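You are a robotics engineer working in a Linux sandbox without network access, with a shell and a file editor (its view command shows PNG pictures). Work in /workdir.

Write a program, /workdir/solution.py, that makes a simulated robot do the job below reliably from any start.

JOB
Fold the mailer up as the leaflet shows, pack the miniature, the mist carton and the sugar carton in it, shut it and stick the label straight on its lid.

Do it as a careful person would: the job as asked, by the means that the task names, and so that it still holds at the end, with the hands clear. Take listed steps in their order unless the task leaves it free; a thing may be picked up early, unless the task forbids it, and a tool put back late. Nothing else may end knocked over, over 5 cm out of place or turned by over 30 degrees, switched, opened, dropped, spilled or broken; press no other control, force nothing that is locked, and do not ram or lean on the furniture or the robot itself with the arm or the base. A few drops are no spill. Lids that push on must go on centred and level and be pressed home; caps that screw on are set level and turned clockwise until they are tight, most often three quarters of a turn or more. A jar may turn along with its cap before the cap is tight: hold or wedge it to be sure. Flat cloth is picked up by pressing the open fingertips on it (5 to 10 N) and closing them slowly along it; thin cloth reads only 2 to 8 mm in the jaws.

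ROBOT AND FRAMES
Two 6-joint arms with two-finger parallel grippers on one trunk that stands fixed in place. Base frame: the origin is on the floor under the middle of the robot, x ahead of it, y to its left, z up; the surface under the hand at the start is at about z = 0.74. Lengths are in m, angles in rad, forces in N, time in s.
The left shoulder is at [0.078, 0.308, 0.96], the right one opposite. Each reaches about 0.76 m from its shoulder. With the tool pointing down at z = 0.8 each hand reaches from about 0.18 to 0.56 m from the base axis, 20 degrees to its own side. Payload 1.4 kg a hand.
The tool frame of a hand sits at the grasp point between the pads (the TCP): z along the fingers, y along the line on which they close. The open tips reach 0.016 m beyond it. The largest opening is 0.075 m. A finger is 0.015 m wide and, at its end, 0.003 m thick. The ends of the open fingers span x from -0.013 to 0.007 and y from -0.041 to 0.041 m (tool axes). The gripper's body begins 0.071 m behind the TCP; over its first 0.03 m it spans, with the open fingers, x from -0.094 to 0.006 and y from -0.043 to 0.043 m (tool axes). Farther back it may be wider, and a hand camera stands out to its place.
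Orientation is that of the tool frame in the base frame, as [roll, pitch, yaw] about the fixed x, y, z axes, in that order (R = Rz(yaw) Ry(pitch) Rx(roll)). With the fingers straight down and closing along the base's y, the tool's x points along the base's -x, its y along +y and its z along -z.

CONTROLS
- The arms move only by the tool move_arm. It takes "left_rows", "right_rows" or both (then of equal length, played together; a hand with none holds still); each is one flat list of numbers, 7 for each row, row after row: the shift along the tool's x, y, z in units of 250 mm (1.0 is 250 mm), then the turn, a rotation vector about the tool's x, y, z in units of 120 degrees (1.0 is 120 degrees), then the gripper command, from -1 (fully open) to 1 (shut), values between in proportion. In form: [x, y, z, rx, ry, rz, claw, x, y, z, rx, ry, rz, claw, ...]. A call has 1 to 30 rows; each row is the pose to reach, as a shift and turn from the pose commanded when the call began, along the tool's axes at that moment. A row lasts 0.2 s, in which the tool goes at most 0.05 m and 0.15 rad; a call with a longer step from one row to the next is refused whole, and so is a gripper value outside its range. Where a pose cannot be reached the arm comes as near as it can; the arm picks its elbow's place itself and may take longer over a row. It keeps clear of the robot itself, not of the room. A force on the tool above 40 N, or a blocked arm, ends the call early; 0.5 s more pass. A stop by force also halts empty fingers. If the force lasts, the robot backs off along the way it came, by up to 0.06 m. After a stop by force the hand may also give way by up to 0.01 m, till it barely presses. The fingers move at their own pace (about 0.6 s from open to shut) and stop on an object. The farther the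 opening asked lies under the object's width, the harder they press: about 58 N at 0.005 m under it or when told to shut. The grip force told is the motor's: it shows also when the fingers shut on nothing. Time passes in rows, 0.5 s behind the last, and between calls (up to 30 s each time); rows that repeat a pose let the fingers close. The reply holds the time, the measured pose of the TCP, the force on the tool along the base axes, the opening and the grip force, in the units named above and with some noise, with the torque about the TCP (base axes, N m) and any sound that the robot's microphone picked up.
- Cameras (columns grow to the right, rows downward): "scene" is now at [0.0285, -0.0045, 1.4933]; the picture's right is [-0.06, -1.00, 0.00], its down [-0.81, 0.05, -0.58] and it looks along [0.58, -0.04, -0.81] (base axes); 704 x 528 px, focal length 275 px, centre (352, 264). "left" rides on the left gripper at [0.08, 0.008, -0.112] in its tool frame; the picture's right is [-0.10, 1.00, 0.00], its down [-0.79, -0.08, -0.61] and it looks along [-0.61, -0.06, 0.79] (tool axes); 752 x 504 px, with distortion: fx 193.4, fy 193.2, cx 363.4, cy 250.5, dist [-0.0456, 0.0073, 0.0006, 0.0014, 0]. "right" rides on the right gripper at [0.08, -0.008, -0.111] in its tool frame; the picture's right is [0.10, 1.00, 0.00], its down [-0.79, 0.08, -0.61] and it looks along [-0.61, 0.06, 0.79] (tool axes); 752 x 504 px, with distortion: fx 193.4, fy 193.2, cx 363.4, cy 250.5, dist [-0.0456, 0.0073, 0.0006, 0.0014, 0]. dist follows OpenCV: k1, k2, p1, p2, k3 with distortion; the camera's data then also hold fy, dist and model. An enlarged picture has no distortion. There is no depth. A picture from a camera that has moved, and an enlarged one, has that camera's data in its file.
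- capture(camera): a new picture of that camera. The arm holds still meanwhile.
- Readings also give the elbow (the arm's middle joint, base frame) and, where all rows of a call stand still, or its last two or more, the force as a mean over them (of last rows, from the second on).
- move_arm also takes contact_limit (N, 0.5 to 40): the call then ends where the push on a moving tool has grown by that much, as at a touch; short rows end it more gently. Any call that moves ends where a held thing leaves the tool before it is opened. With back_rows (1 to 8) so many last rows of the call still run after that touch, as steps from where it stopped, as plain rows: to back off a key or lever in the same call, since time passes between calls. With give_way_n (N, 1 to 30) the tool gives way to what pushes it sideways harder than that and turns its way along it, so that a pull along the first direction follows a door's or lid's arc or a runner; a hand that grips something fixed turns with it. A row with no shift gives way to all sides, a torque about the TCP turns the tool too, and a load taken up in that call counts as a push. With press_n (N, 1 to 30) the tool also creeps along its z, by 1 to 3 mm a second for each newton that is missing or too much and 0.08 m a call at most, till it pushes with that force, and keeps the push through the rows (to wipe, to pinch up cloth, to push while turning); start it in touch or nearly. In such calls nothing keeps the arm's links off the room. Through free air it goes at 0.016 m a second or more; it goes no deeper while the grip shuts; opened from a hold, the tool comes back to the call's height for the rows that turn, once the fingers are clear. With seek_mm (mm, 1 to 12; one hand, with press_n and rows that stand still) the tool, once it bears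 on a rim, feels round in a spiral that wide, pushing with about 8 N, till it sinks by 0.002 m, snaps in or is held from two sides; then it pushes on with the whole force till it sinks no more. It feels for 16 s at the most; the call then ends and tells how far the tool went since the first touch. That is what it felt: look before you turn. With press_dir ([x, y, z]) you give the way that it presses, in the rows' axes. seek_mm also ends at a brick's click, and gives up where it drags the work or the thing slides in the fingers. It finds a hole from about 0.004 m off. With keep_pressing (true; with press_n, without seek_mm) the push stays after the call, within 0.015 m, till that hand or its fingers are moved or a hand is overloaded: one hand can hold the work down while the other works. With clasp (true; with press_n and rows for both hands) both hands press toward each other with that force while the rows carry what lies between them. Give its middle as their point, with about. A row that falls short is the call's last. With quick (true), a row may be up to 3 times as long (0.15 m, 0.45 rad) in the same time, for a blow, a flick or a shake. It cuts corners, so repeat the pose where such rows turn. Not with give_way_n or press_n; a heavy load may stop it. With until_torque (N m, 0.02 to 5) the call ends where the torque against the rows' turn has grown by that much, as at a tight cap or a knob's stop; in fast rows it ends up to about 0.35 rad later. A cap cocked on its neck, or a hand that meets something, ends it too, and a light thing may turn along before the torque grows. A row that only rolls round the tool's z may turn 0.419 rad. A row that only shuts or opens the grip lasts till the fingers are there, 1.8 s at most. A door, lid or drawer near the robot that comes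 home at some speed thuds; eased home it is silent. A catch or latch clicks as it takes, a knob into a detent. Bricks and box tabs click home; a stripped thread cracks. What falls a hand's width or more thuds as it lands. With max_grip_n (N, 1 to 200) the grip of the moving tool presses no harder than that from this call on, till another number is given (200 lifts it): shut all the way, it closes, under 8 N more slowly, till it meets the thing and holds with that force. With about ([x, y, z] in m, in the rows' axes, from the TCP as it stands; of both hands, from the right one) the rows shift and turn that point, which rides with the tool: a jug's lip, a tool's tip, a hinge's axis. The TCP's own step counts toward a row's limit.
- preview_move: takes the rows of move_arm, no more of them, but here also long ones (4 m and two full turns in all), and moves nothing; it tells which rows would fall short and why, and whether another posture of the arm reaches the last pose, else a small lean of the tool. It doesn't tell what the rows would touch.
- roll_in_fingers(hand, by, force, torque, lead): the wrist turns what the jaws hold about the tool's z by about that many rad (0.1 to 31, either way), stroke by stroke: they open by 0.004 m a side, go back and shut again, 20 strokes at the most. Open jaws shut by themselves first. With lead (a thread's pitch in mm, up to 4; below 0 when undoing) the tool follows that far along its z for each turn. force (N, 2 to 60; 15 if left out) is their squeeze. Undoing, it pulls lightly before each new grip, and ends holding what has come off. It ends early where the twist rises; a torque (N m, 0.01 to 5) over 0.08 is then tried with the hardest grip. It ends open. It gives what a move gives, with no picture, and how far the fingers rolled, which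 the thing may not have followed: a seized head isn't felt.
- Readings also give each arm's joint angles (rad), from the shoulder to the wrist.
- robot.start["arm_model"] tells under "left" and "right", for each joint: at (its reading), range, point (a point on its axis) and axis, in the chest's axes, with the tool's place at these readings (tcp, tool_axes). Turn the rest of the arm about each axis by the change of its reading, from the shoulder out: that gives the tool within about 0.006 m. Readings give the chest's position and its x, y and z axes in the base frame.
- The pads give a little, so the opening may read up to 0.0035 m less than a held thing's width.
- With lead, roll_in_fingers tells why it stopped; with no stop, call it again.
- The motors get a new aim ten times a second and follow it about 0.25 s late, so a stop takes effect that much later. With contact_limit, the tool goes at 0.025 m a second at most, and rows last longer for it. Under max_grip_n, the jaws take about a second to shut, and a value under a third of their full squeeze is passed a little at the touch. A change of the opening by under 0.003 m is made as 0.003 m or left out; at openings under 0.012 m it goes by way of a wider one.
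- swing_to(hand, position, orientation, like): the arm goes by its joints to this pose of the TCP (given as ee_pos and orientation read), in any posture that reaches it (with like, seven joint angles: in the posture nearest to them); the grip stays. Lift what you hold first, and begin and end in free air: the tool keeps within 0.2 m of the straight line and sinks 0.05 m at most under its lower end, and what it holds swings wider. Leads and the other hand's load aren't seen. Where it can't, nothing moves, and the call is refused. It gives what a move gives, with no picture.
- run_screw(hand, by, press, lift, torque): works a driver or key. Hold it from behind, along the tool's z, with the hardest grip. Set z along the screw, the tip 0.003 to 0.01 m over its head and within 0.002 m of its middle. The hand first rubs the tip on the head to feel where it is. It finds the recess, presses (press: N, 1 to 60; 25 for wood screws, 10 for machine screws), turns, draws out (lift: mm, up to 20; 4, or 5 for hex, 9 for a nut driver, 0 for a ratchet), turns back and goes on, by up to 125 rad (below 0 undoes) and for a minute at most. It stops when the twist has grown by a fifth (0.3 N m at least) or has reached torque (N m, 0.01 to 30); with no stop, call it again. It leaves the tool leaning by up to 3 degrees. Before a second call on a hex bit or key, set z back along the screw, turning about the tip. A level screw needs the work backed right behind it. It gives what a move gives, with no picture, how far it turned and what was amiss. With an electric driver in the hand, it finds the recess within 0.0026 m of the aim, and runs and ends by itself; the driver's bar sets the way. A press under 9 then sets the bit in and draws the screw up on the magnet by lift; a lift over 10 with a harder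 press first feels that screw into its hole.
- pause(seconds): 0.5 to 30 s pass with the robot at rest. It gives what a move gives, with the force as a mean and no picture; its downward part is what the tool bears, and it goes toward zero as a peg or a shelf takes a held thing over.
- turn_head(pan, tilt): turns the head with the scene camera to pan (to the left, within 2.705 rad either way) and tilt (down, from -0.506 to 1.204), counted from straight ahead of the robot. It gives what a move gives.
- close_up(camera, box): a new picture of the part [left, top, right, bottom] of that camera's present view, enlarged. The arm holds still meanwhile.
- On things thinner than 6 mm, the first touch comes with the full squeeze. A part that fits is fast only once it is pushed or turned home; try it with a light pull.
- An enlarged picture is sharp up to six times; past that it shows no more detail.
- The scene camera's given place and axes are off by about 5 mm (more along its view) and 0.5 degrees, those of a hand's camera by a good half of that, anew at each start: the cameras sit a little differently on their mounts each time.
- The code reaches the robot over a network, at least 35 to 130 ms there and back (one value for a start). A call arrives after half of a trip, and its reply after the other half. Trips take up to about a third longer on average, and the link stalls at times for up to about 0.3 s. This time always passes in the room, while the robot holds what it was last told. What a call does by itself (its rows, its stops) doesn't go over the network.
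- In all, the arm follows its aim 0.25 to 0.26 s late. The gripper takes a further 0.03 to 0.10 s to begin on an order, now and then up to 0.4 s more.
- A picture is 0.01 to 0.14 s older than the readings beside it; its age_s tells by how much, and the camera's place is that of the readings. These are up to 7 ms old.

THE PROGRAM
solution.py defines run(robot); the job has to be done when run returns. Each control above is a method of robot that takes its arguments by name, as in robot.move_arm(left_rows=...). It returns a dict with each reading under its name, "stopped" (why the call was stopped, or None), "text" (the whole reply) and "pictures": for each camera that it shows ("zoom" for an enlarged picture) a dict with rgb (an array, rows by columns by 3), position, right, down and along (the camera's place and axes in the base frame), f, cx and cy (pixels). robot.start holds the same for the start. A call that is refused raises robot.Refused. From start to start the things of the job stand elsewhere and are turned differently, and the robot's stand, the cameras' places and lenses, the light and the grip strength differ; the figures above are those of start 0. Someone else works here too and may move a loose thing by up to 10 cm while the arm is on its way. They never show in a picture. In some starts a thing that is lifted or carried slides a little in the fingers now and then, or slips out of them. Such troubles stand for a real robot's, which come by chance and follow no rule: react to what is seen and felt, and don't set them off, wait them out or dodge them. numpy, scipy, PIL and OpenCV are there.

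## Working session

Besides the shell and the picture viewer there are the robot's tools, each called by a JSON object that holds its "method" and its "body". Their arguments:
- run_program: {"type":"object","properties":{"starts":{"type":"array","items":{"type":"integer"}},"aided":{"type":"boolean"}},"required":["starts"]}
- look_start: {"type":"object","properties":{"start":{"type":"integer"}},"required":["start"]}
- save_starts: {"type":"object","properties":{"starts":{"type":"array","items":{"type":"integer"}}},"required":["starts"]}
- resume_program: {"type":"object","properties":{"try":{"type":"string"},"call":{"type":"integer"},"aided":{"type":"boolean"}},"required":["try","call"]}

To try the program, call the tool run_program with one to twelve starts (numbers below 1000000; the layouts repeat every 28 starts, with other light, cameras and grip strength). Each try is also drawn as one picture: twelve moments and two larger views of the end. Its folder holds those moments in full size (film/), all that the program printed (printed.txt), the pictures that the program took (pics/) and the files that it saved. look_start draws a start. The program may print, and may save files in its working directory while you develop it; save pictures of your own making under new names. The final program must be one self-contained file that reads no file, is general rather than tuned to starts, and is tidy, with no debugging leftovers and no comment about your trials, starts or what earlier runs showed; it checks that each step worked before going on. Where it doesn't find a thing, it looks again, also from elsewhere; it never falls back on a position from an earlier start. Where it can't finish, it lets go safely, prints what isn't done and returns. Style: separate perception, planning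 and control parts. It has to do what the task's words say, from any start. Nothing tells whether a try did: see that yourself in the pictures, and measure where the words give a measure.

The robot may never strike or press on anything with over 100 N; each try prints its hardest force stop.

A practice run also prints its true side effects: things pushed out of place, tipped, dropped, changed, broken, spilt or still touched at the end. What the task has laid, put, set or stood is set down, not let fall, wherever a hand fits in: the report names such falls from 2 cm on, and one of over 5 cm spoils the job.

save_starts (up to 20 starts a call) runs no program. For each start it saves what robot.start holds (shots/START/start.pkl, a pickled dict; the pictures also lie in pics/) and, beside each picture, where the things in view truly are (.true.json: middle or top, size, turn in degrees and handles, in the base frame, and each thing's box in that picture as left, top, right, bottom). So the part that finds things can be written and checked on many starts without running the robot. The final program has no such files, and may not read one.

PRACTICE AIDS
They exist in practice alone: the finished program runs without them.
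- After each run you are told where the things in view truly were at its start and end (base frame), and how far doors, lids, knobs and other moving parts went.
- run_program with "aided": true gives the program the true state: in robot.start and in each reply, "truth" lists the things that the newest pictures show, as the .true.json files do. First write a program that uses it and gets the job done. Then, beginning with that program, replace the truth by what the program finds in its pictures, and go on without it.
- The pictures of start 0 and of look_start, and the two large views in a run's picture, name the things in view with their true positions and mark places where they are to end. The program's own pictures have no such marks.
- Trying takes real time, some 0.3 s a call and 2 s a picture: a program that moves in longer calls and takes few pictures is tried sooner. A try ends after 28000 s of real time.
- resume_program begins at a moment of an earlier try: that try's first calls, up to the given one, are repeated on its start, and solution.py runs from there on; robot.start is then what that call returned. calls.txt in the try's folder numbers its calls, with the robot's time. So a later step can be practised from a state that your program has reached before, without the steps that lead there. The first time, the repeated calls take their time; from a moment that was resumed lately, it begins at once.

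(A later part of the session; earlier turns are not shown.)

View /workdir/pics/m.png

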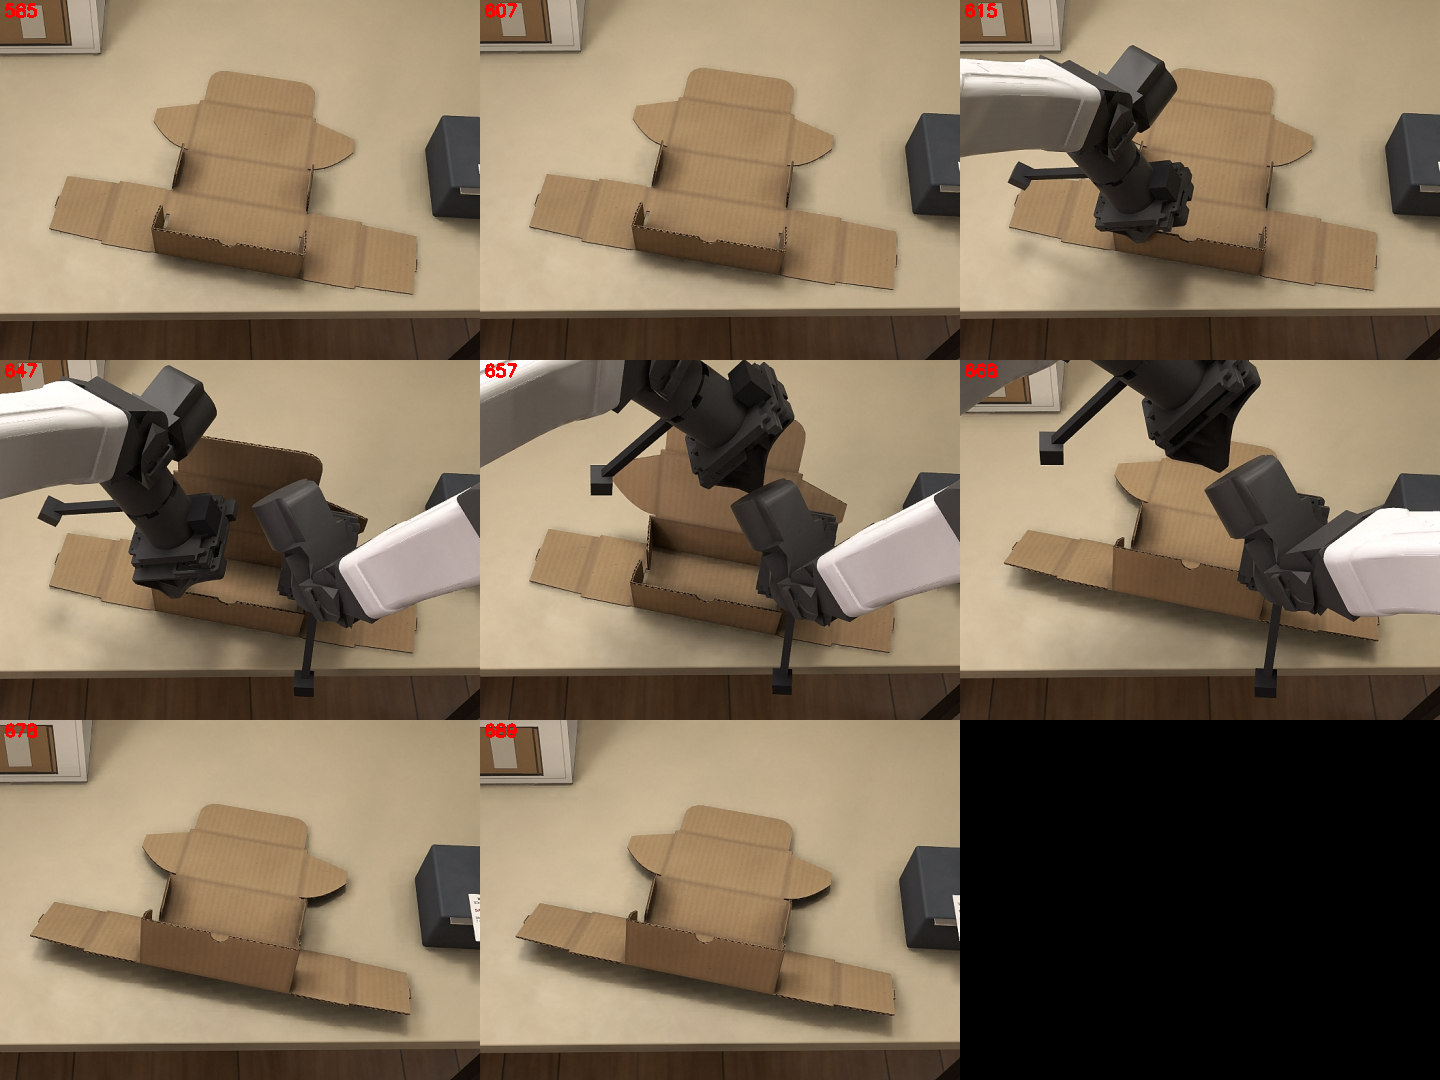

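```bash
cd /workdir; ls; ls dev src; wc -l src/*
```

```text
__pycache__
dev
pics
runs
shots
solution.py
src
start0
dev:
all.py
alldry.sh
base.py
chk.py
cl.py
clicks.py
close1.py
dbg.py
dry.py
e1.py
e10.py
e11.py
e12.py
e13.py
e14.py
e2.py
e3.py
e4.py
e5.py
e6.py
e7.py
e8.py
e9.py
ed.py
f1.py
f2.py
f3.py
f4.py
f5.py
f6.py
f7.py
final.py
g1.py
g2.py
g3.py
g4.py
g5.py
geom.py
h1.py
h2.py
h3.py
h4.py
h5.py
k1.py
k2.py
k3.py
k4.py
k5.py
k6.py
kin.py
knocks.py
light.py
lp.py
m1.py
mc.py
mc.sh
mcs.sh
mk.sh
mont.py
ms.py
n1.py
n2.py
o.sh
off.py
p13.py
peek.py
plans.py
pt.py
scan.py
see.py
show.sh
sol_096.py
sol_102.py
sol_105.py
spheres.pkl
src_096
src_098
src_102
src_104
src_105
zs.py

src:
00_head.py
05_model.py
10_see.py
12_things.py
14_mailer.py
20_poses.py
22_plan.py
30_rig.py
32_hand.py
40_fold.py
42_cartons.py
60_job.py
   239 src/00_head.py
   167 src/05_model.py
   153 src/10_see.py
   105 src/12_things.py
   133 src/14_mailer.py
   221 src/20_poses.py
   299 src/22_plan.py
   229 src/30_rig.py
   149 src/32_hand.py
   367 src/40_fold.py
   178 src/42_cartons.py
   364 src/60_job.py
  2604 total
```

```bash
cd /workdir; python3 dev/final.py; cmp solution.py dev/sol_105.py; cat src/60_job.py
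```

```text
unused local holds ['width']
unused local follow ['speed', 'most']
unused local lies_flat ['panel']
unused local label_offset ['expected']
2562 lines; longest 149


# ----------------------------------------------------------------------------------------------
# The job
# ----------------------------------------------------------------------------------------------

class Step:
    """A part of the job: its motions, the crease angles (least, usual, most) that it has to leave, and the creases it locks square."""

    def __init__(self, name, motions, folds, locks=()):
        self.name, self.motions, self.folds, self.locks = name, motions, folds, dict.fromkeys(locks, 90)
        self.usual = {**self.locks, **{panel: usual for panel, (_, usual, _) in folds.items()}}

    def do(self, job):
        self.motions(*job.hands)
        job.box = job.box.folded(**self.usual)

    def done(self, job):
        job.observe(self.folds)
        done = job.recognised and all(least <= job.box.angles[panel] <= most for panel, (least, _, most) in self.folds.items())
        if done:
            job.box = job.box.folded(**self.locks)
        return done


class Packing(Step):
    def __init__(self, carton):
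        super().__init__('packing the ' + carton, lambda left, right: [lay_in(left, CARTONS[carton], lean, 3) for lean in (0, 38)], {})
        self.carton = carton

    def do(self, job):
        cargo = take_carton(job, self.carton)
        lay_in(job.hands[0], cargo.size, cargo.lean, 3 + sum(1000 * CARTONS[other][2] for other in job.packed))
        job.laid = self.carton

    def done(self, job):
        """Glare can hide a carton's colour, so one that was laid in also counts if it is nowhere on the table."""
        if lies_in(job.observe(), job.box, self.carton) or (job.laid == self.carton and not job.seek(self.carton)):
            job.packed.append(self.carton)
            job.cartons.pop(self.carton, None)
        job.laid = None
        job.stand_back()
        return self.carton in job.packed


class Shutting(Step):
    def done(self, job):
        expected = job.box
        if lid_is_down(job.observe(**self.usual), job.box):
            return True
        job.box = expected
        job.observe(['lid'], lid=15, flap=65, wingL=100, wingR=100)
        return False


class Labelling(Step):
    def do(self, job):
        """A label that was laid but is not on the lid has stuck to a finger, and is laid again."""
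        if not job.held and job.laid != 'label':
            take_label(job)
        job.held['right'] = Block(Frame(vec(0, 0, TIP)), mm(66, 4, LABEL_OUT))
        self.motions(*job.hands)
        job.laid = 'label'

    def done(self, job):
        offset = label_offset(job.observe(), job.box.frame @ Frame(mm(0, 0, 69)))
        job.note(f'label {offset and (offset.p.round(4), offset.yaw)}')
        return offset is not None and abs(offset.yaw) < 10


def by_right(motions):
    return lambda left, right: motions(right, left)


EAR, SQUARE = (72, 92, 112), (75, 90, 105)
STEPS = [
    Step('the left back ear', fold_back_ear, {'back earL': EAR}),
    Step('the front wall', fold_front_wall, {'front': (70, 86, 105), 'front earL': (-30, 18, 140)}),
    Step('the left front ear', fold_front_ear, {'front earL': EAR}),
    Step('the right back ear', by_right(fold_back_ear), {'back earR': EAR}),
    Step('the right front ear', by_right(fold_front_ear), {'front earR': EAR}),
    Step('the back and left walls', fold_first_side, {'outerL': SQUARE, 'lid': (-60, -25, 20)},
         ['front', 'back', 'front earL', 'back earL', 'topL', 'innerL']),
    Step('the right wall', by_right(fold_second_side), {'outerR': SQUARE}, ['front earR', 'back earR', 'topR', 'innerR']),
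    *map(Packing, CARTONS),
    Step('the left wing', fold_wing, {'wingL': (85, 100, 125)}),
    Step('the right wing', by_right(fold_wing), {'wingR': (85, 100, 125)}),
    Step('the tuck flap', by_right(fold_flap), {'flap': (38, 55, 110)}),
    Shutting('shutting the lid', by_right(shut_lid), {}, ['lid', 'flap', 'wingL', 'wingR']),
    Labelling('the label', by_right(lay_label), {})]

HEAD_POSES = [(0., 1.1), (-0.25, 1.05), (0.2, 0.95)]   # pan and tilt
# From where a hand's camera looks at the blank: place (ahead, outward, up), lean to the side, lean ahead, roll.
STATIONS = [((0, 80, 160), 0, 0, 0), ((30, 60, 130), 10, 0, -70), ((40, 130, 120), 40, 10, -20), ((-40, 140, 110), 45, 30, 50),
            ((-40, 30, 130), 5, 30, 0), ((-20, -20, 130), 20, 10, 70), ((20, -30, 130), 0, 5, 100), ((-20, 110, 120), -15, -10, 40),
            ((-50, 90, 110), 0, 0, -80)]
# From where it searches the table: ahead, outward (m), lean ahead.
LOOKOUTS = [(0.33, 0.4, 10), (0.42, 0.25, 25), (0.32, 0.17, 0), (0.42, 0.05, 25)]


class Job:
    """What is known of the things on the table, and the way through the steps."""

    def __init__(self, robot):
        self.rig = Rig(robot)
        self.hands = [Hand(self, hand) for hand in HANDS]
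        self.box = self.table = self.label = self.tint = self.laid = None
        self.recognised = False
        self.tilt = self.skew = 0.
        self.cartons, self.held, self.packed = {}, {}, []
        self.undone = [step.name for step in STEPS]

    @property
    def models(self):
        return {hand: arm.model for hand, arm in self.rig.arms.items()}

    def obstacles(self, hand, without=None, carrying=True, mailer=None):
        points = (mailer or [self.box.points]) + [carton.points for name, carton in self.cartons.items() if name != without]
        other = np.vstack(self.rig.arms[HANDS[hand == 'left']].parts)
        cargo = self.held[hand].points if carrying and hand in self.held else np.zeros((0, 3))
        return Obstacles(self.models[hand], self.table, np.vstack(points), other, cargo)

    def look(self, point, size):
        view = self.rig.look(point, size)
        view.balance(self.tint)
        return view

    def evidence(self, size):
        arms = [part for arm in self.rig.arms.values() for part in arm.parts]
        return Evidence(self.look(self.box.frame(mm(0, 50, 40)), size), self.table, arms)

    def observe(self, doubts=(), **expected):
        """Look where the mailer is and how it is folded, farther round if it is not as expected; gives the picture."""
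        self.box = self.box.folded(**expected)
        for again in (True, True, False):
            evidence = self.evidence(0.46)
            seen = see_mailer(evidence, self.box, doubts)
            mismatch = evidence.mismatch(seen)
            if again and mismatch > 0.1:
                self.box = search_mailer(self.evidence(0.8), self.box)
            elif again and np.linalg.norm(seen.frame.p - self.box.frame.p) > 0.025:
                self.box = Mailer(seen.frame, self.box.angles)
            else:
                self.box, self.recognised = seen, mismatch < 0.15
                return evidence.view

    def back_angle(self):
        """How far the back wall is up, told by the lid on it, which is either straight or bent back."""
        evidence, known = self.evidence(0.46), {'front': 90, 'flap': 0, 'lid': -25 if self.box.angles['lid'] < -12 else 0}
        seen = max((fit_mailer(evidence, self.box.folded(back=angle, **known), ['back'], 16) for angle in (0, 40, 90)), key=evidence.score)
        self.note(f"back {seen.angles['back']:.0f}")
        if abs(seen.angles['back'] - self.box.angles['back']) > 8:
            self.box = seen
        return seen.angles['back']

    def lies_flat(self, panel):
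        """Whether the picture clearly shows a panel lying that should stand upright."""
        evidence = self.evidence(0.46)
        return evidence.score(self.box.folded(**{panel: 0})) > evidence.score(self.box.folded(**{panel: 85})) + 1000

    def label_offset(self, expected):
        """How the held label lies in the frame, counted from the mailer's, where it should be."""
        offset = label_offset(self.look(self.box.frame(expected.p), 0.25), self.box.frame @ expected)
        self.note(f'held label {offset and (offset.p.round(4), offset.yaw)}')
        if offset is None and find_label(self.look(self.label.p, 0.22)):
            self.held.clear()
            raise Trouble('the label has stayed on its feeder')
        return offset

    def overlook(self, pan, tilt):
        """Turn the head that way and find the blank, the label and the table; gives whether they are in sight."""
        rig = self.rig
        rig.turn_head(pan, tilt)
        blank, score = search_blank(rig.look())
        if score < 0.3:
            return False
        view = rig.look(blank(mm(0, 60, 0)), 0.46)
        blank = fit_blank(view, blank)[0]
        rig.eye_error = fit_camera(view, view.frame, blank, (3, 2), spread=(.005, .01))[0] @ view.frame.inverse()
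        self.box = Mailer(blank)
        view = rig.look(vec(0.45, 0, TABLE), 1.05)
        self.tint = table_tint(view)
        view.balance(self.tint)
        if not self.seek_label():
            return False
        self.table = find_table(view, blank, feeder_under(self.label))
        return True

    def survey(self):
        """Find the things of the job, and fit the arms to what their cameras see."""
        self.rig.move(0.2, **{hand: [parked(model)] for hand, model in self.models.items()})
        if not any(self.overlook(pan, tilt) for pan, tilt in HEAD_POSES):
            raise Trouble('the blank or the label is not in sight')
        self.observe()
        for hand in self.hands:
            self.calibrate(hand.within(Frame()))
        for name in CARTONS:
            self.locate(name)
            self.stand_back()
        self.tilt, self.skew = max(product((40, 33, 26), (22, 11, 0)), key=lambda way: min(
            0.5, *(ease(self.models['right'], aim, self.label, None) for aim in label_stroke(*way))))

    def calibrate(self, hand):
        arm, s, blank = hand.arm, SIDE[hand.name], self.box.frame
        middle = vec(np.clip(blank.p[0], 0.35, 0.40), s * np.clip(s * blank.p[1], -0.04, 0.10), TABLE)
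        sights = []
        for place, side, ahead, roll in STATIONS:
            aim = Aim(Frame(middle + mm(*place) * [1, s, 1], rx(-s * side) @ ry(-ahead) @ rz(-s * roll) @ DOWN), OPEN)
            if self.obstacles(hand.name).clearance(aim) < 0.02:
                continue
            hand.reach(aim)
            view, mount = self.rig.hand_view(hand.name)
            edges = sight_blank(view, blank, len(sights) < 2)
            if edges:
                sights.append((arm.true_q, mount, edges))
                arm.refit(sights)
        hand.park()
        self.note(f'calibrated {hand.name} {[round(float(np.median(np.abs(e.misfit(arm.model.camera(q, m))))), 1) for q, m, e in sights]}')
        if len(sights) < 4:
            raise Trouble(f'the {hand.name} camera does not see the blank')

    def look_from(self, hand):
        view = self.rig.hand_view(hand)[0]
        view.balance(table_tint(view))
        return view

    def search(self, spots, hand):
        """Pictures of these spots (middle, size) from the head; then, against glare, of the table from a hand."""
        for middle, size in spots:
            yield self.look(middle, size)
        for x, y, ahead in LOOKOUTS if self.table else ():
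            aim = Aim(Frame([x, y * SIDE[hand], TABLE + 0.17], ry(-ahead) @ DOWN), OPEN)
            if self.obstacles(hand).clearance(aim) > 0.02:
                Hand(self, hand, Frame()).reach(aim)
                yield self.look_from(hand)

    def seek(self, name):
        """A carton on the table, where it was last seen or else anywhere; or None."""
        def allowed(point):
            in_box = self.box.stands_open and Block(self.box.frame, mm(186, 110, 68)).distance(point) < 0
            return self.table.inside(point) > 0 and self.table.clearance(point) > 0 and not in_box

        last = [(self.cartons[name].frame.p, 0.26)] if name in self.cartons else []
        for view in self.search(last + [(vec(0.45, y, TABLE), 0.55) for y in (0.28, 0.4, 0., -0.3)], 'left'):
            carton = find_carton(view, name, allowed)
            if carton and view.shows(view.project(carton.corners)).all():
                return carton
        return None

    def locate(self, name):
        carton = self.seek(name)
        if carton is None:
            raise Trouble(f'the {name} is not in sight')
        self.cartons[name] = carton
        return carton

    def seek_label(self):
        """Find the label on its feeder; gives whether it is there."""
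        for view in self.search([(vec(0.45, 0, TABLE), 1.05), (vec(0.4, -0.35, TABLE), 0.55), (vec(0.4, 0.35, TABLE), 0.55)], 'right'):
            label = find_label(view)
            if label:
                self.label = find_label(self.look(label.p, 0.22)) or label
                return True
        return False

    def locate_from_hand(self, name, hand):
        return find_carton(self.look_from(hand), name, lambda point: np.linalg.norm(point - self.cartons[name].frame.p) < 0.15)

    def stand_back(self):
        """Park the hands; the left one waits for the right if that bars its way."""
        with suppress(Trouble):
            self.hands[0].park()
        for hand in self.hands[::-1]:
            hand.park()

    def let_go(self, doubts=()):
        """Put back a carton that is in the jaws, and take both hands off the mailer, whose creases in doubt may be at any angle."""
        self.rig.brace, cargo = None, self.held.get('left')
        if cargo and self.hands[0].holds(1000 * cargo.size[1]):
            put_down(self, cargo.source.frame)
        self.held.pop('left', None)
        self.rig.move(0.06, **{name: [arm.aim.eased] for name, arm in self.rig.arms.items()})
        for hand in (hand.within(Frame()) for hand in self.hands if hand.name not in self.held):
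            obstacles = self.obstacles(hand.name)
            loose = hand.aim.opened(1000 * min(OPEN, max(hand.aim.width, hand.arm.width + 0.014)))
            if obstacles.clearance(loose) < 0.015 or obstacles.things.query(loose.tips)[0] < 0.08:
                height = max(loose.tips[2] - TABLE + 0.05, 0.1)
                hand.go(loose, speed=0.06, max_grip_n=200)
                hand.go(*obstacles.raised(loose, unit(UP - loose.frame.R[:, 2]), height), speed=0.06)
        self.observe(doubts)
        self.stand_back()

    def clear_cartons(self, places, demands):
        """Put aside the cartons that are in the way or could not be taken beside the open mailer; gives one that no hand gets at."""
        path = slide_path(self.box, places[0], self.table)
        now = np.vstack([*path(Mailer(Frame(), self.box.angles).points[::2]), places[0](demands[0].footprint)])
        later = np.vstack([now, *(place(step.footprint) for place, step in zip(places, demands))])
        open_mailer = [place(step.shape.points) for place, step in zip(places, demands) if step.fetches]
        barred = None
        for name in sorted(self.cartons, key=lambda name: np.linalg.norm(self.cartons[name].frame.p - shoulder('left'))):
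            carton = self.cartons[name]
            if carton.distance(now).min() < 0.015 or not choose_grasp(self.obstacles('left', name, mailer=open_mailer), carton):
                if within_reach({hand: self.obstacles(hand, name) for hand in HANDS}, carton):
                    put_aside(self, name, (later, now), open_mailer)
                else:
                    barred = carton
        return barred

    def make_room(self, demands, reluctance):
        """Bring the mailer to a place that suits the next step, with no carton in the way. A half shut one offers no hold."""
        if self.box.stands_open and self.box.angles['lid'] > 5 and self.box.angles['flap'] > 30:
            return
        for moves in range(12):
            places = plan_places(self.box.frame, demands, reluctance + 0.5 * moves)
            self.note('places ' + ' '.join(f'{p.p[0]*1000:.0f},{p.p[1]*1000:.0f},{p.yaw:.0f}:{d.cost(Frame([p.p],[p.R]))[0]:.1f}' for p, d in zip(places, demands)) if len(demands) == len(STEPS) and moves == 0 else None)
            stays = np.allclose(places[0].p, self.box.frame.p) and np.allclose(places[0].R, self.box.frame.R)
            try:
                barred = self.clear_cartons(places, demands)
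                if stays and not barred:
                    return
                self.note(barred and f'barred {barred.frame.p}')
                (move_by_wall if self.box.stands_open else slide)(self, place_apart(demands[0], barred) if barred else places[0])
                self.stand_back()
                self.observe()
            except Trouble as trouble:
                print(f'making room: {trouble}')
                self.let_go()
        raise Trouble('the mailer cannot be brought to its place')

    def work(self):
        shapes = [Mailer(Frame())]
        for step in STEPS:
            shapes.append(shapes[-1].folded(**step.usual))
        demands = [Rehearsal(self, step, shape).demands for step, shape in zip(STEPS, shapes)]
        for k, step in enumerate(STEPS):
            if k < self.first: continue  # DEV
            for attempt in range(ATTEMPTS):
                self.begin(k)  # DEV
                try:
                    self.make_room(demands[k:], 0.3 if attempt else 1.)
                    step.do(self)
                    self.stand_back()
                except Trouble as trouble:
                    print(f'{step.name}: {trouble}')
                    self.let_go(step.folds)
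                if step.done(self):
                    self.undone.remove(step.name)
                    break
                if not self.recognised:
                    raise Trouble(f'the mailer is out of shape at the step "{step.name}"')
            else:
                raise Trouble(f'the step "{step.name}" does not succeed')


def run(robot):
    job = Job(robot)
    try:
        job.survey()
        job.work()
    except (Trouble, robot.Refused) as trouble:
        if job.table:
            with suppress(Trouble, robot.Refused):
                job.let_go()
        print(f'The job is not finished: {trouble}. Not done: {", ".join(job.undone)}.')
```

```bash
cd /workdir; cat src/30_rig.py src/32_hand.py
```

```text
# ----------------------------------------------------------------------------------------------
# Control
# ----------------------------------------------------------------------------------------------

FRICTION = vec(.0045, .012, .0095, .007, .0075, .006)   # how far each joint stays behind its command, rad
BACKLASH = vec(.003, .0007, .0007, .0009, .0026, .002)
TOO_CLOSE = 'a hand comes too close to the robot'


class Arm:
    """One arm's state: what it was told, and what that takes to overcome friction."""

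    def __init__(self, hand, reply):
        self.hand, self.model = hand, ArmModel(hand)
        self.read(reply)
        self.lash = np.zeros(6)
        self.restart(Aim(self.reading, self.width))

    def read(self, reply):
        angles = reply[self.hand + '_orientation']
        self.reading = Frame(reply[self.hand + '_ee_pos'], Rotation.from_euler('xyz', angles).as_matrix())
        self.q = inverse(self.hand, self.reading)[0]
        self.width = reply[self.hand + '_gripper_width']
        self.force = vec(*reply[self.hand + '_contact_force'])

    def restart(self, command):
        self.command, self.goal, self.lead = command, self.q, np.zeros(6)
        self.aim = Aim(self.tool, command.width)

    @property
    def true_q(self):
        return self.q - self.lash

    @property
    def tool(self):
        return self.model.tool(self.true_q)

    @property
    def lag(self):
        """How far the fingertips are from their aim."""
        return self.aim.tips - self.tool(vec(0, 0, TIP))

    @property
    def lacking(self):
        """The further push that would bring the fingertips to their aim."""
        arms = levers(self.hand, self.q)
        return np.linalg.solve(arms.T @ (arms / STIFFNESS[:, None]), self.lag)

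    @property
    def parts(self):
        return self.model.parts(self.true_q, self.width)

    def refit(self, sights):
        fit_arm(self.model, sights)
        self.aim = Aim(self.model.tool(self.goal), self.aim.width)

    def shift(self, height):
        self.model.x = self.model.x + height * np.eye(len(self.model.x))[2]
        self.aim = self.aim.shifted(height * UP)

    def advance(self, aim):
        """Carry the plan on to an aim; gives what the motors have to be told for it."""
        goal, _ = self.model.solve(aim.frame)
        joints = chain(self.hand, goal)[1]
        friction = FRICTION + vec(0, 0.019, 0, 0, 0, 0) * (np.linalg.norm(joints[4] - joints[0]) - 0.35)
        limit = np.maximum(friction, np.abs(self.lead) - np.abs(goal - self.goal))
        self.lead = np.clip(self.lead + 3 * (goal - self.goal), -limit, limit)
        self.lash = np.clip(self.lash + (goal - self.goal), -BACKLASH, BACKLASH)
        self.goal, self.aim = goal, aim
        give = levers(self.hand, goal) @ aim.push / STIFFNESS
        for share in np.linspace(1, 0, 21):
            told = forward(self.hand, np.clip(goal + self.lead + self.lash + share * give, Q_LO + 0.01, Q_HI - 0.01))
            room = body_room(self.model, told, aim.width) - 0.003
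            if room > 0:
                break
        return Aim(told, aim.width).shifted(vec(max(-room, 0), 0, 0))

    def rows(self, commands):
        """move_arm's rows for these commands."""
        rows, origin = [], self.command.frame.inverse()
        for command in commands:
            step = origin @ command.frame
            rows += [*(step.p / 0.25), *(logv(step.R) / np.radians(120)), np.clip(1 - 2 * command.width / OPEN, -1, 1)]
        return [float(v) for v in rows]


def cut(here, plans, shift, turn, jaw):
    """Cut the hands' lists of aims into steps of limited size; the k-th aims of both are reached together."""
    paths = {hand: [] for hand in plans}
    for k in range(max(map(len, plans.values()))):
        there = {hand: plan[k] if k < len(plan) and plan[k] else here[hand] for hand, plan in plans.items()}
        count = 1
        for hand in plans:
            step = here[hand].frame.inverse() @ there[hand].frame
            count = max(count, np.linalg.norm(step.p) / shift, np.linalg.norm(logv(step.R)) / turn,
                        abs(there[hand].width - here[hand].width) / jaw,
                        np.linalg.norm(there[hand].push - here[hand].push) / 2.5)
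        count = int(np.ceil(count - 1e-6))
        for hand in plans:
            paths[hand] += [here[hand].toward(there[hand], (i + 1) / count) for i in range(count)]
        here = there
    return paths


class Rig:
    """The robot, moved and read in the table's frame."""

    def __init__(self, robot):
        self.robot, self.reply = robot, robot.start
        self.arms = {hand: Arm(hand, robot.start) for hand in HANDS}
        self.eye_error = Frame()
        self.overview = None
        self.brace = None   # the hand that holds the mailer down and pushes against the other
        self.clicks = 0

    def take(self, reply):
        self.reply = reply
        self.clicks += 'click' in reply['text'].partition('heard')[2]
        for arm in self.arms.values():
            arm.read(reply)

    def move(self, speed=0.12, options=None, **plans):
        """Take the hands through their lists of aims. A stop drops both hands' pushes, which are taken up again."""
        for hand, other in zip(HANDS, HANDS[::-1]):
            held = self.arms[hand].aim
            if hand == self.brace and hand not in plans:
                plans[hand] = [held.pushing(held.push * UP - aim.push * (0.5, 0.5, 0)) for aim in plans[other]]
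        for _ in range(8):
            paths = cut({hand: self.arms[hand].aim for hand in plans}, plans, 0.2 * speed, min(0.12, 0.04 + 0.6 * speed), 0.026)
            for hand, path in paths.items():
                rooms = [self.arms[hand].model.solve(aim.frame)[1] for aim in path]
                if min(rooms) < 0:
                    raise Trouble(f'the {hand} hand cannot reach {np.round(path[np.argmin(rooms)].frame.p, 3)}')
            pressing = {hand: [arm.aim] for hand, arm in self.arms.items() if hand not in plans and arm.aim.push.any()}
            plans, hitch = self.play(paths, options or {})
            if not plans:
                return
            if hitch != TOO_CLOSE and 'left the tool' not in hitch:
                break
            if pressing:
                self.move(0.06, **pressing)
        raise Trouble(f'a move was stopped ({hitch})')

    def play(self, paths, options):
        """Send the rows for these paths; gives what a stop has left of them, and its reason."""
        commands = {hand: [self.arms[hand].advance(aim) for aim in path] for hand, path in paths.items()}
        commands = cut({hand: self.arms[hand].command for hand in paths}, commands, 0.049, 0.148, OPEN)
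        first, count = 0, len(next(iter(commands.values())))
        while first < count:
            batch = self.approved({hand: part[first:first + 30] for hand, part in commands.items()})
            if batch is None:
                return {hand: path[first * len(path) // count:] for hand, path in paths.items()}, TOO_CLOSE
            self.take(self.robot.move_arm(**self.rows(batch), **options))
            if self.reply['stopped']:
                row = re.search(r'row (\d+)', self.reply['stopped'])
                done = min(first + (int(row[1]) - 1 if row else 0), count - 1)
                for hand, arm in self.arms.items():
                    arm.restart(Aim(arm.reading, (commands[hand][done] if hand in paths else arm.command).width))
                return {hand: path[done * len(path) // count:] for hand, path in paths.items()}, self.reply['stopped']
            for hand, part in batch.items():
                self.arms[hand].command = part[-1]
            first += len(part)
        return None, None

    def rows(self, batch):
        return {hand + '_rows': self.arms[hand].rows(part) for hand, part in batch.items()}

    def approved(self, batch):
        """As many of these commands as the robot can follow; it judges by the jaws' present opening, so the rest may do later.

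        None where a hand comes too close to the robot's body; that hand keeps farther off from then on."""
        while True:
            verdict = self.robot.preview_move(**self.rows(batch))['text']
            if 'fall short' not in verdict:
                return batch
            row = int(re.search(r'row (\d+)', verdict)[1])
            if row <= 2:
                break
            batch = {hand: part[:row - 2] for hand, part in batch.items()}
        for hand in batch:
            self.arms[hand].restart(self.arms[hand].command)
        for hand, part in batch.items():
            model = self.arms[hand].model
            room = body_room(model, part[row - 1].frame, self.arms[hand].width)
            if f'{hand} hand would' in verdict and 'body' in verdict and room + model.shyness < 0.018:
                model.shyness += max(room, 0) + 0.002
                return None
        raise Trouble(verdict)

    def settle(self, *hands, tolerance=0.0012, tries=2):
        """Take out what friction has left between a free hand and its aim."""
        for _ in range(tries):
            off = [h for h in hands if np.linalg.norm(self.arms[h].tool.p - self.arms[h].aim.frame.p) > tolerance]
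            if not off:
                return
            for hand in off:
                arm = self.arms[hand]
                error = arm.goal - arm.true_q
                reverse = (error * arm.lead < 0) & (np.abs(error) > 0.002)
                arm.lead = np.where(reverse, np.sign(error) * 0.85 * FRICTION, arm.lead + error)
            self.play({hand: [self.arms[hand].aim] for hand in off}, {})

    def turn_head(self, pan, tilt):
        self.take(self.robot.turn_head(pan=pan, tilt=tilt))
        self.eye_error = Frame()

    def look(self, point=None, size=None):
        """A picture from the head camera: all of it, or enlarged to show size (m, top to bottom) round a point."""
        if point is None:
            view = self.overview = View(self.robot.capture(camera='scene')['pictures']['scene'])
        else:
            whole = self.overview
            radius = max(size / 2 * whole.f[0] / ((point - whole.frame.p) @ whole.frame.R[:, 2]), 30) * vec(4 / 3, 1)
            radius = np.minimum(radius, whole.size / 2)
            middle = np.clip(whole.project(point), radius, whole.size - radius)
            box = [int(round(v)) for v in (*(middle - radius), *(middle + radius))]
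            view = View(self.robot.close_up(camera='scene', box=box)['pictures']['zoom'])
        view.frame = self.eye_error @ view.frame
        return view

    def hand_view(self, hand):
        """A picture from a hand's camera, and that camera's mount on the tool."""
        arm = self.arms[hand]
        view = View(self.robot.capture(camera=hand)['pictures'][hand])
        mount = arm.reading.inverse() @ view.frame
        view.frame = arm.model.camera(arm.true_q, mount)
        return view, mount


class Hand:
    """One hand at work. It takes the right hand's poses in the mailer's frame, or its own in a given frame."""

    def __init__(self, job, name, frame=None):
        self.job, self.name, self.frame, self.rig, self.arm = job, name, frame, job.rig, job.rig.arms[name]

    def within(self, frame):
        return Hand(self.job, self.name, frame)

    def placed(self, aim):
        return aim.carried(self.frame) if self.frame else aim.of(self.name).carried(self.job.box.frame)

    @property
    def side(self):
        """The letter that ends the names of the panels on its side."""
        return self.name[0].upper()

    @property
    def aim(self):
        if self.frame:
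            return self.arm.aim.carried(self.frame.inverse())
        return self.arm.aim.carried(self.job.box.frame.inverse()).of(self.name)

    @property
    def clicks(self):
        return self.rig.clicks

    @property
    def lag(self):
        return self.arm.lag

    def holds(self, width):
        """Whether the jaws have stopped on a thing of that width (mm)."""
        return abs(1000 * self.arm.width - width + 1) < 5

    def go(self, *aims, speed=0.12, **options):
        self.rig.move(speed, options, **{self.name: [self.placed(aim) for aim in aims]})

    def reach(self, aim):
        """Go to an aim in free air by a way that touches nothing."""
        self.rig.move(0.2, **{self.name: self.job.obstacles(self.name).route(self.arm.aim.eased, self.placed(aim))})

    def follow(self, aims, most, speed=0.05):
        """Go from aim to aim against what resists, pushing along the way by up to most (N) harder than planned."""
        extra, last = 0., self.arm.aim
        for aim in map(self.placed, aims):
            way, last = unit(aim.tips - last.tips), aim
            for _ in range(3):
                self.rig.move(speed, **{self.name: [aim.pushing(aim.push + extra * way)]})
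                extra = np.clip(extra + 0.8 * self.arm.lacking @ way, -1., most)
                self.job.trace(self, extra, way)  # DEV
                if self.arm.lag @ way < 0.005 or extra == most:
                    break

    def feel(self, touch):
        """Touch the table, and correct the arm's model for the height that the fingertip finds."""
        self.go(touch.shifted(0.005 * UP))
        self.go(touch.pushing(-4 * UP), speed=0.03)
        self.job.note(f'felt {self.arm.lag[2] * 1000:.1f}')
        self.arm.shift(np.clip(self.arm.lag[2], -0.004, 0.004))
        self.go(touch.shifted(0.003 * UP), speed=0.04)

    def settle(self):
        self.rig.settle(self.name)

    def wait(self, seconds):
        self.rig.take(self.rig.robot.pause(seconds=seconds))

    def park(self):
        rest = parked(self.arm.model)
        if np.linalg.norm(self.arm.aim.tips - rest.tips) > 0.02:
            self.within(Frame()).reach(rest.opened(0) if self.name in self.job.held else rest)

    def hover(self, aim):
        """Reach an aim just short of the mailer, and make sure that it is still there."""
        for _ in range(3):
            self.reach(aim)
            self.job.observe()
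            if np.linalg.norm(self.aim.tips - aim.tips) < 0.008:
                return
        raise Trouble('the mailer does not stay in its place')

    def press(self, touch, force):
        """Hold the mailer down."""
        self.hover(touch.shifted(0.02 * UP))
        self.go(touch.shifted(0.008 * UP), touch, touch.pushing(-force * UP), speed=0.04)
        self.rig.brace = self.name

    def lift_off(self):
        self.rig.brace = None
        self.go(self.aim.eased, self.aim.eased.shifted(0.02 * UP), speed=0.06)


class StandIn(Hand):
    """Notes the aims that a motion asks of a hand instead of taking them."""

    def __init__(self, job, name):
        self.job, self.name, self.rig, self.aims = job, name, self, []

    @property
    def aim(self):
        return self.aims[-1]

    @property
    def clicks(self):
        return len(self.aims)

    def holds(self, width):
        return True

    def go(self, *aims, **options):
        self.aims += aims

    def follow(self, aims, most, speed=None):
        self.aims += aims

    def idle(self, *arguments):
        """Nothing to note."""

    reach = hover = feel = go
    lag = np.zeros(3)
    settle = wait = park = idle


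class Rehearsal:
    """Goes through a step's motions without the robot to find the room that they take."""

    def __init__(self, job, step, box):
        self.box, self.skew, self.held = box, job.skew, {}
        hands = [StandIn(self, hand) for hand in HANDS]
        step.motions(*hands)
        aims = {hand.name: [aim.of(hand.name) for aim in hand.aims] for hand in hands}
        self.demands = Demands(aims, box, isinstance(step, Packing), job.models, job.table)

    def observe(self, **expected):
        self.box = self.box.folded(**expected)

    def back_angle(self):
        return self.box.angles['back']

    def lies_flat(self, panel):
        return False

    def label_offset(self, expected):
        return None
    def note(self, *a, **k): pass  # DEV
    def keep(self, *a, **k): pass  # DEV
```

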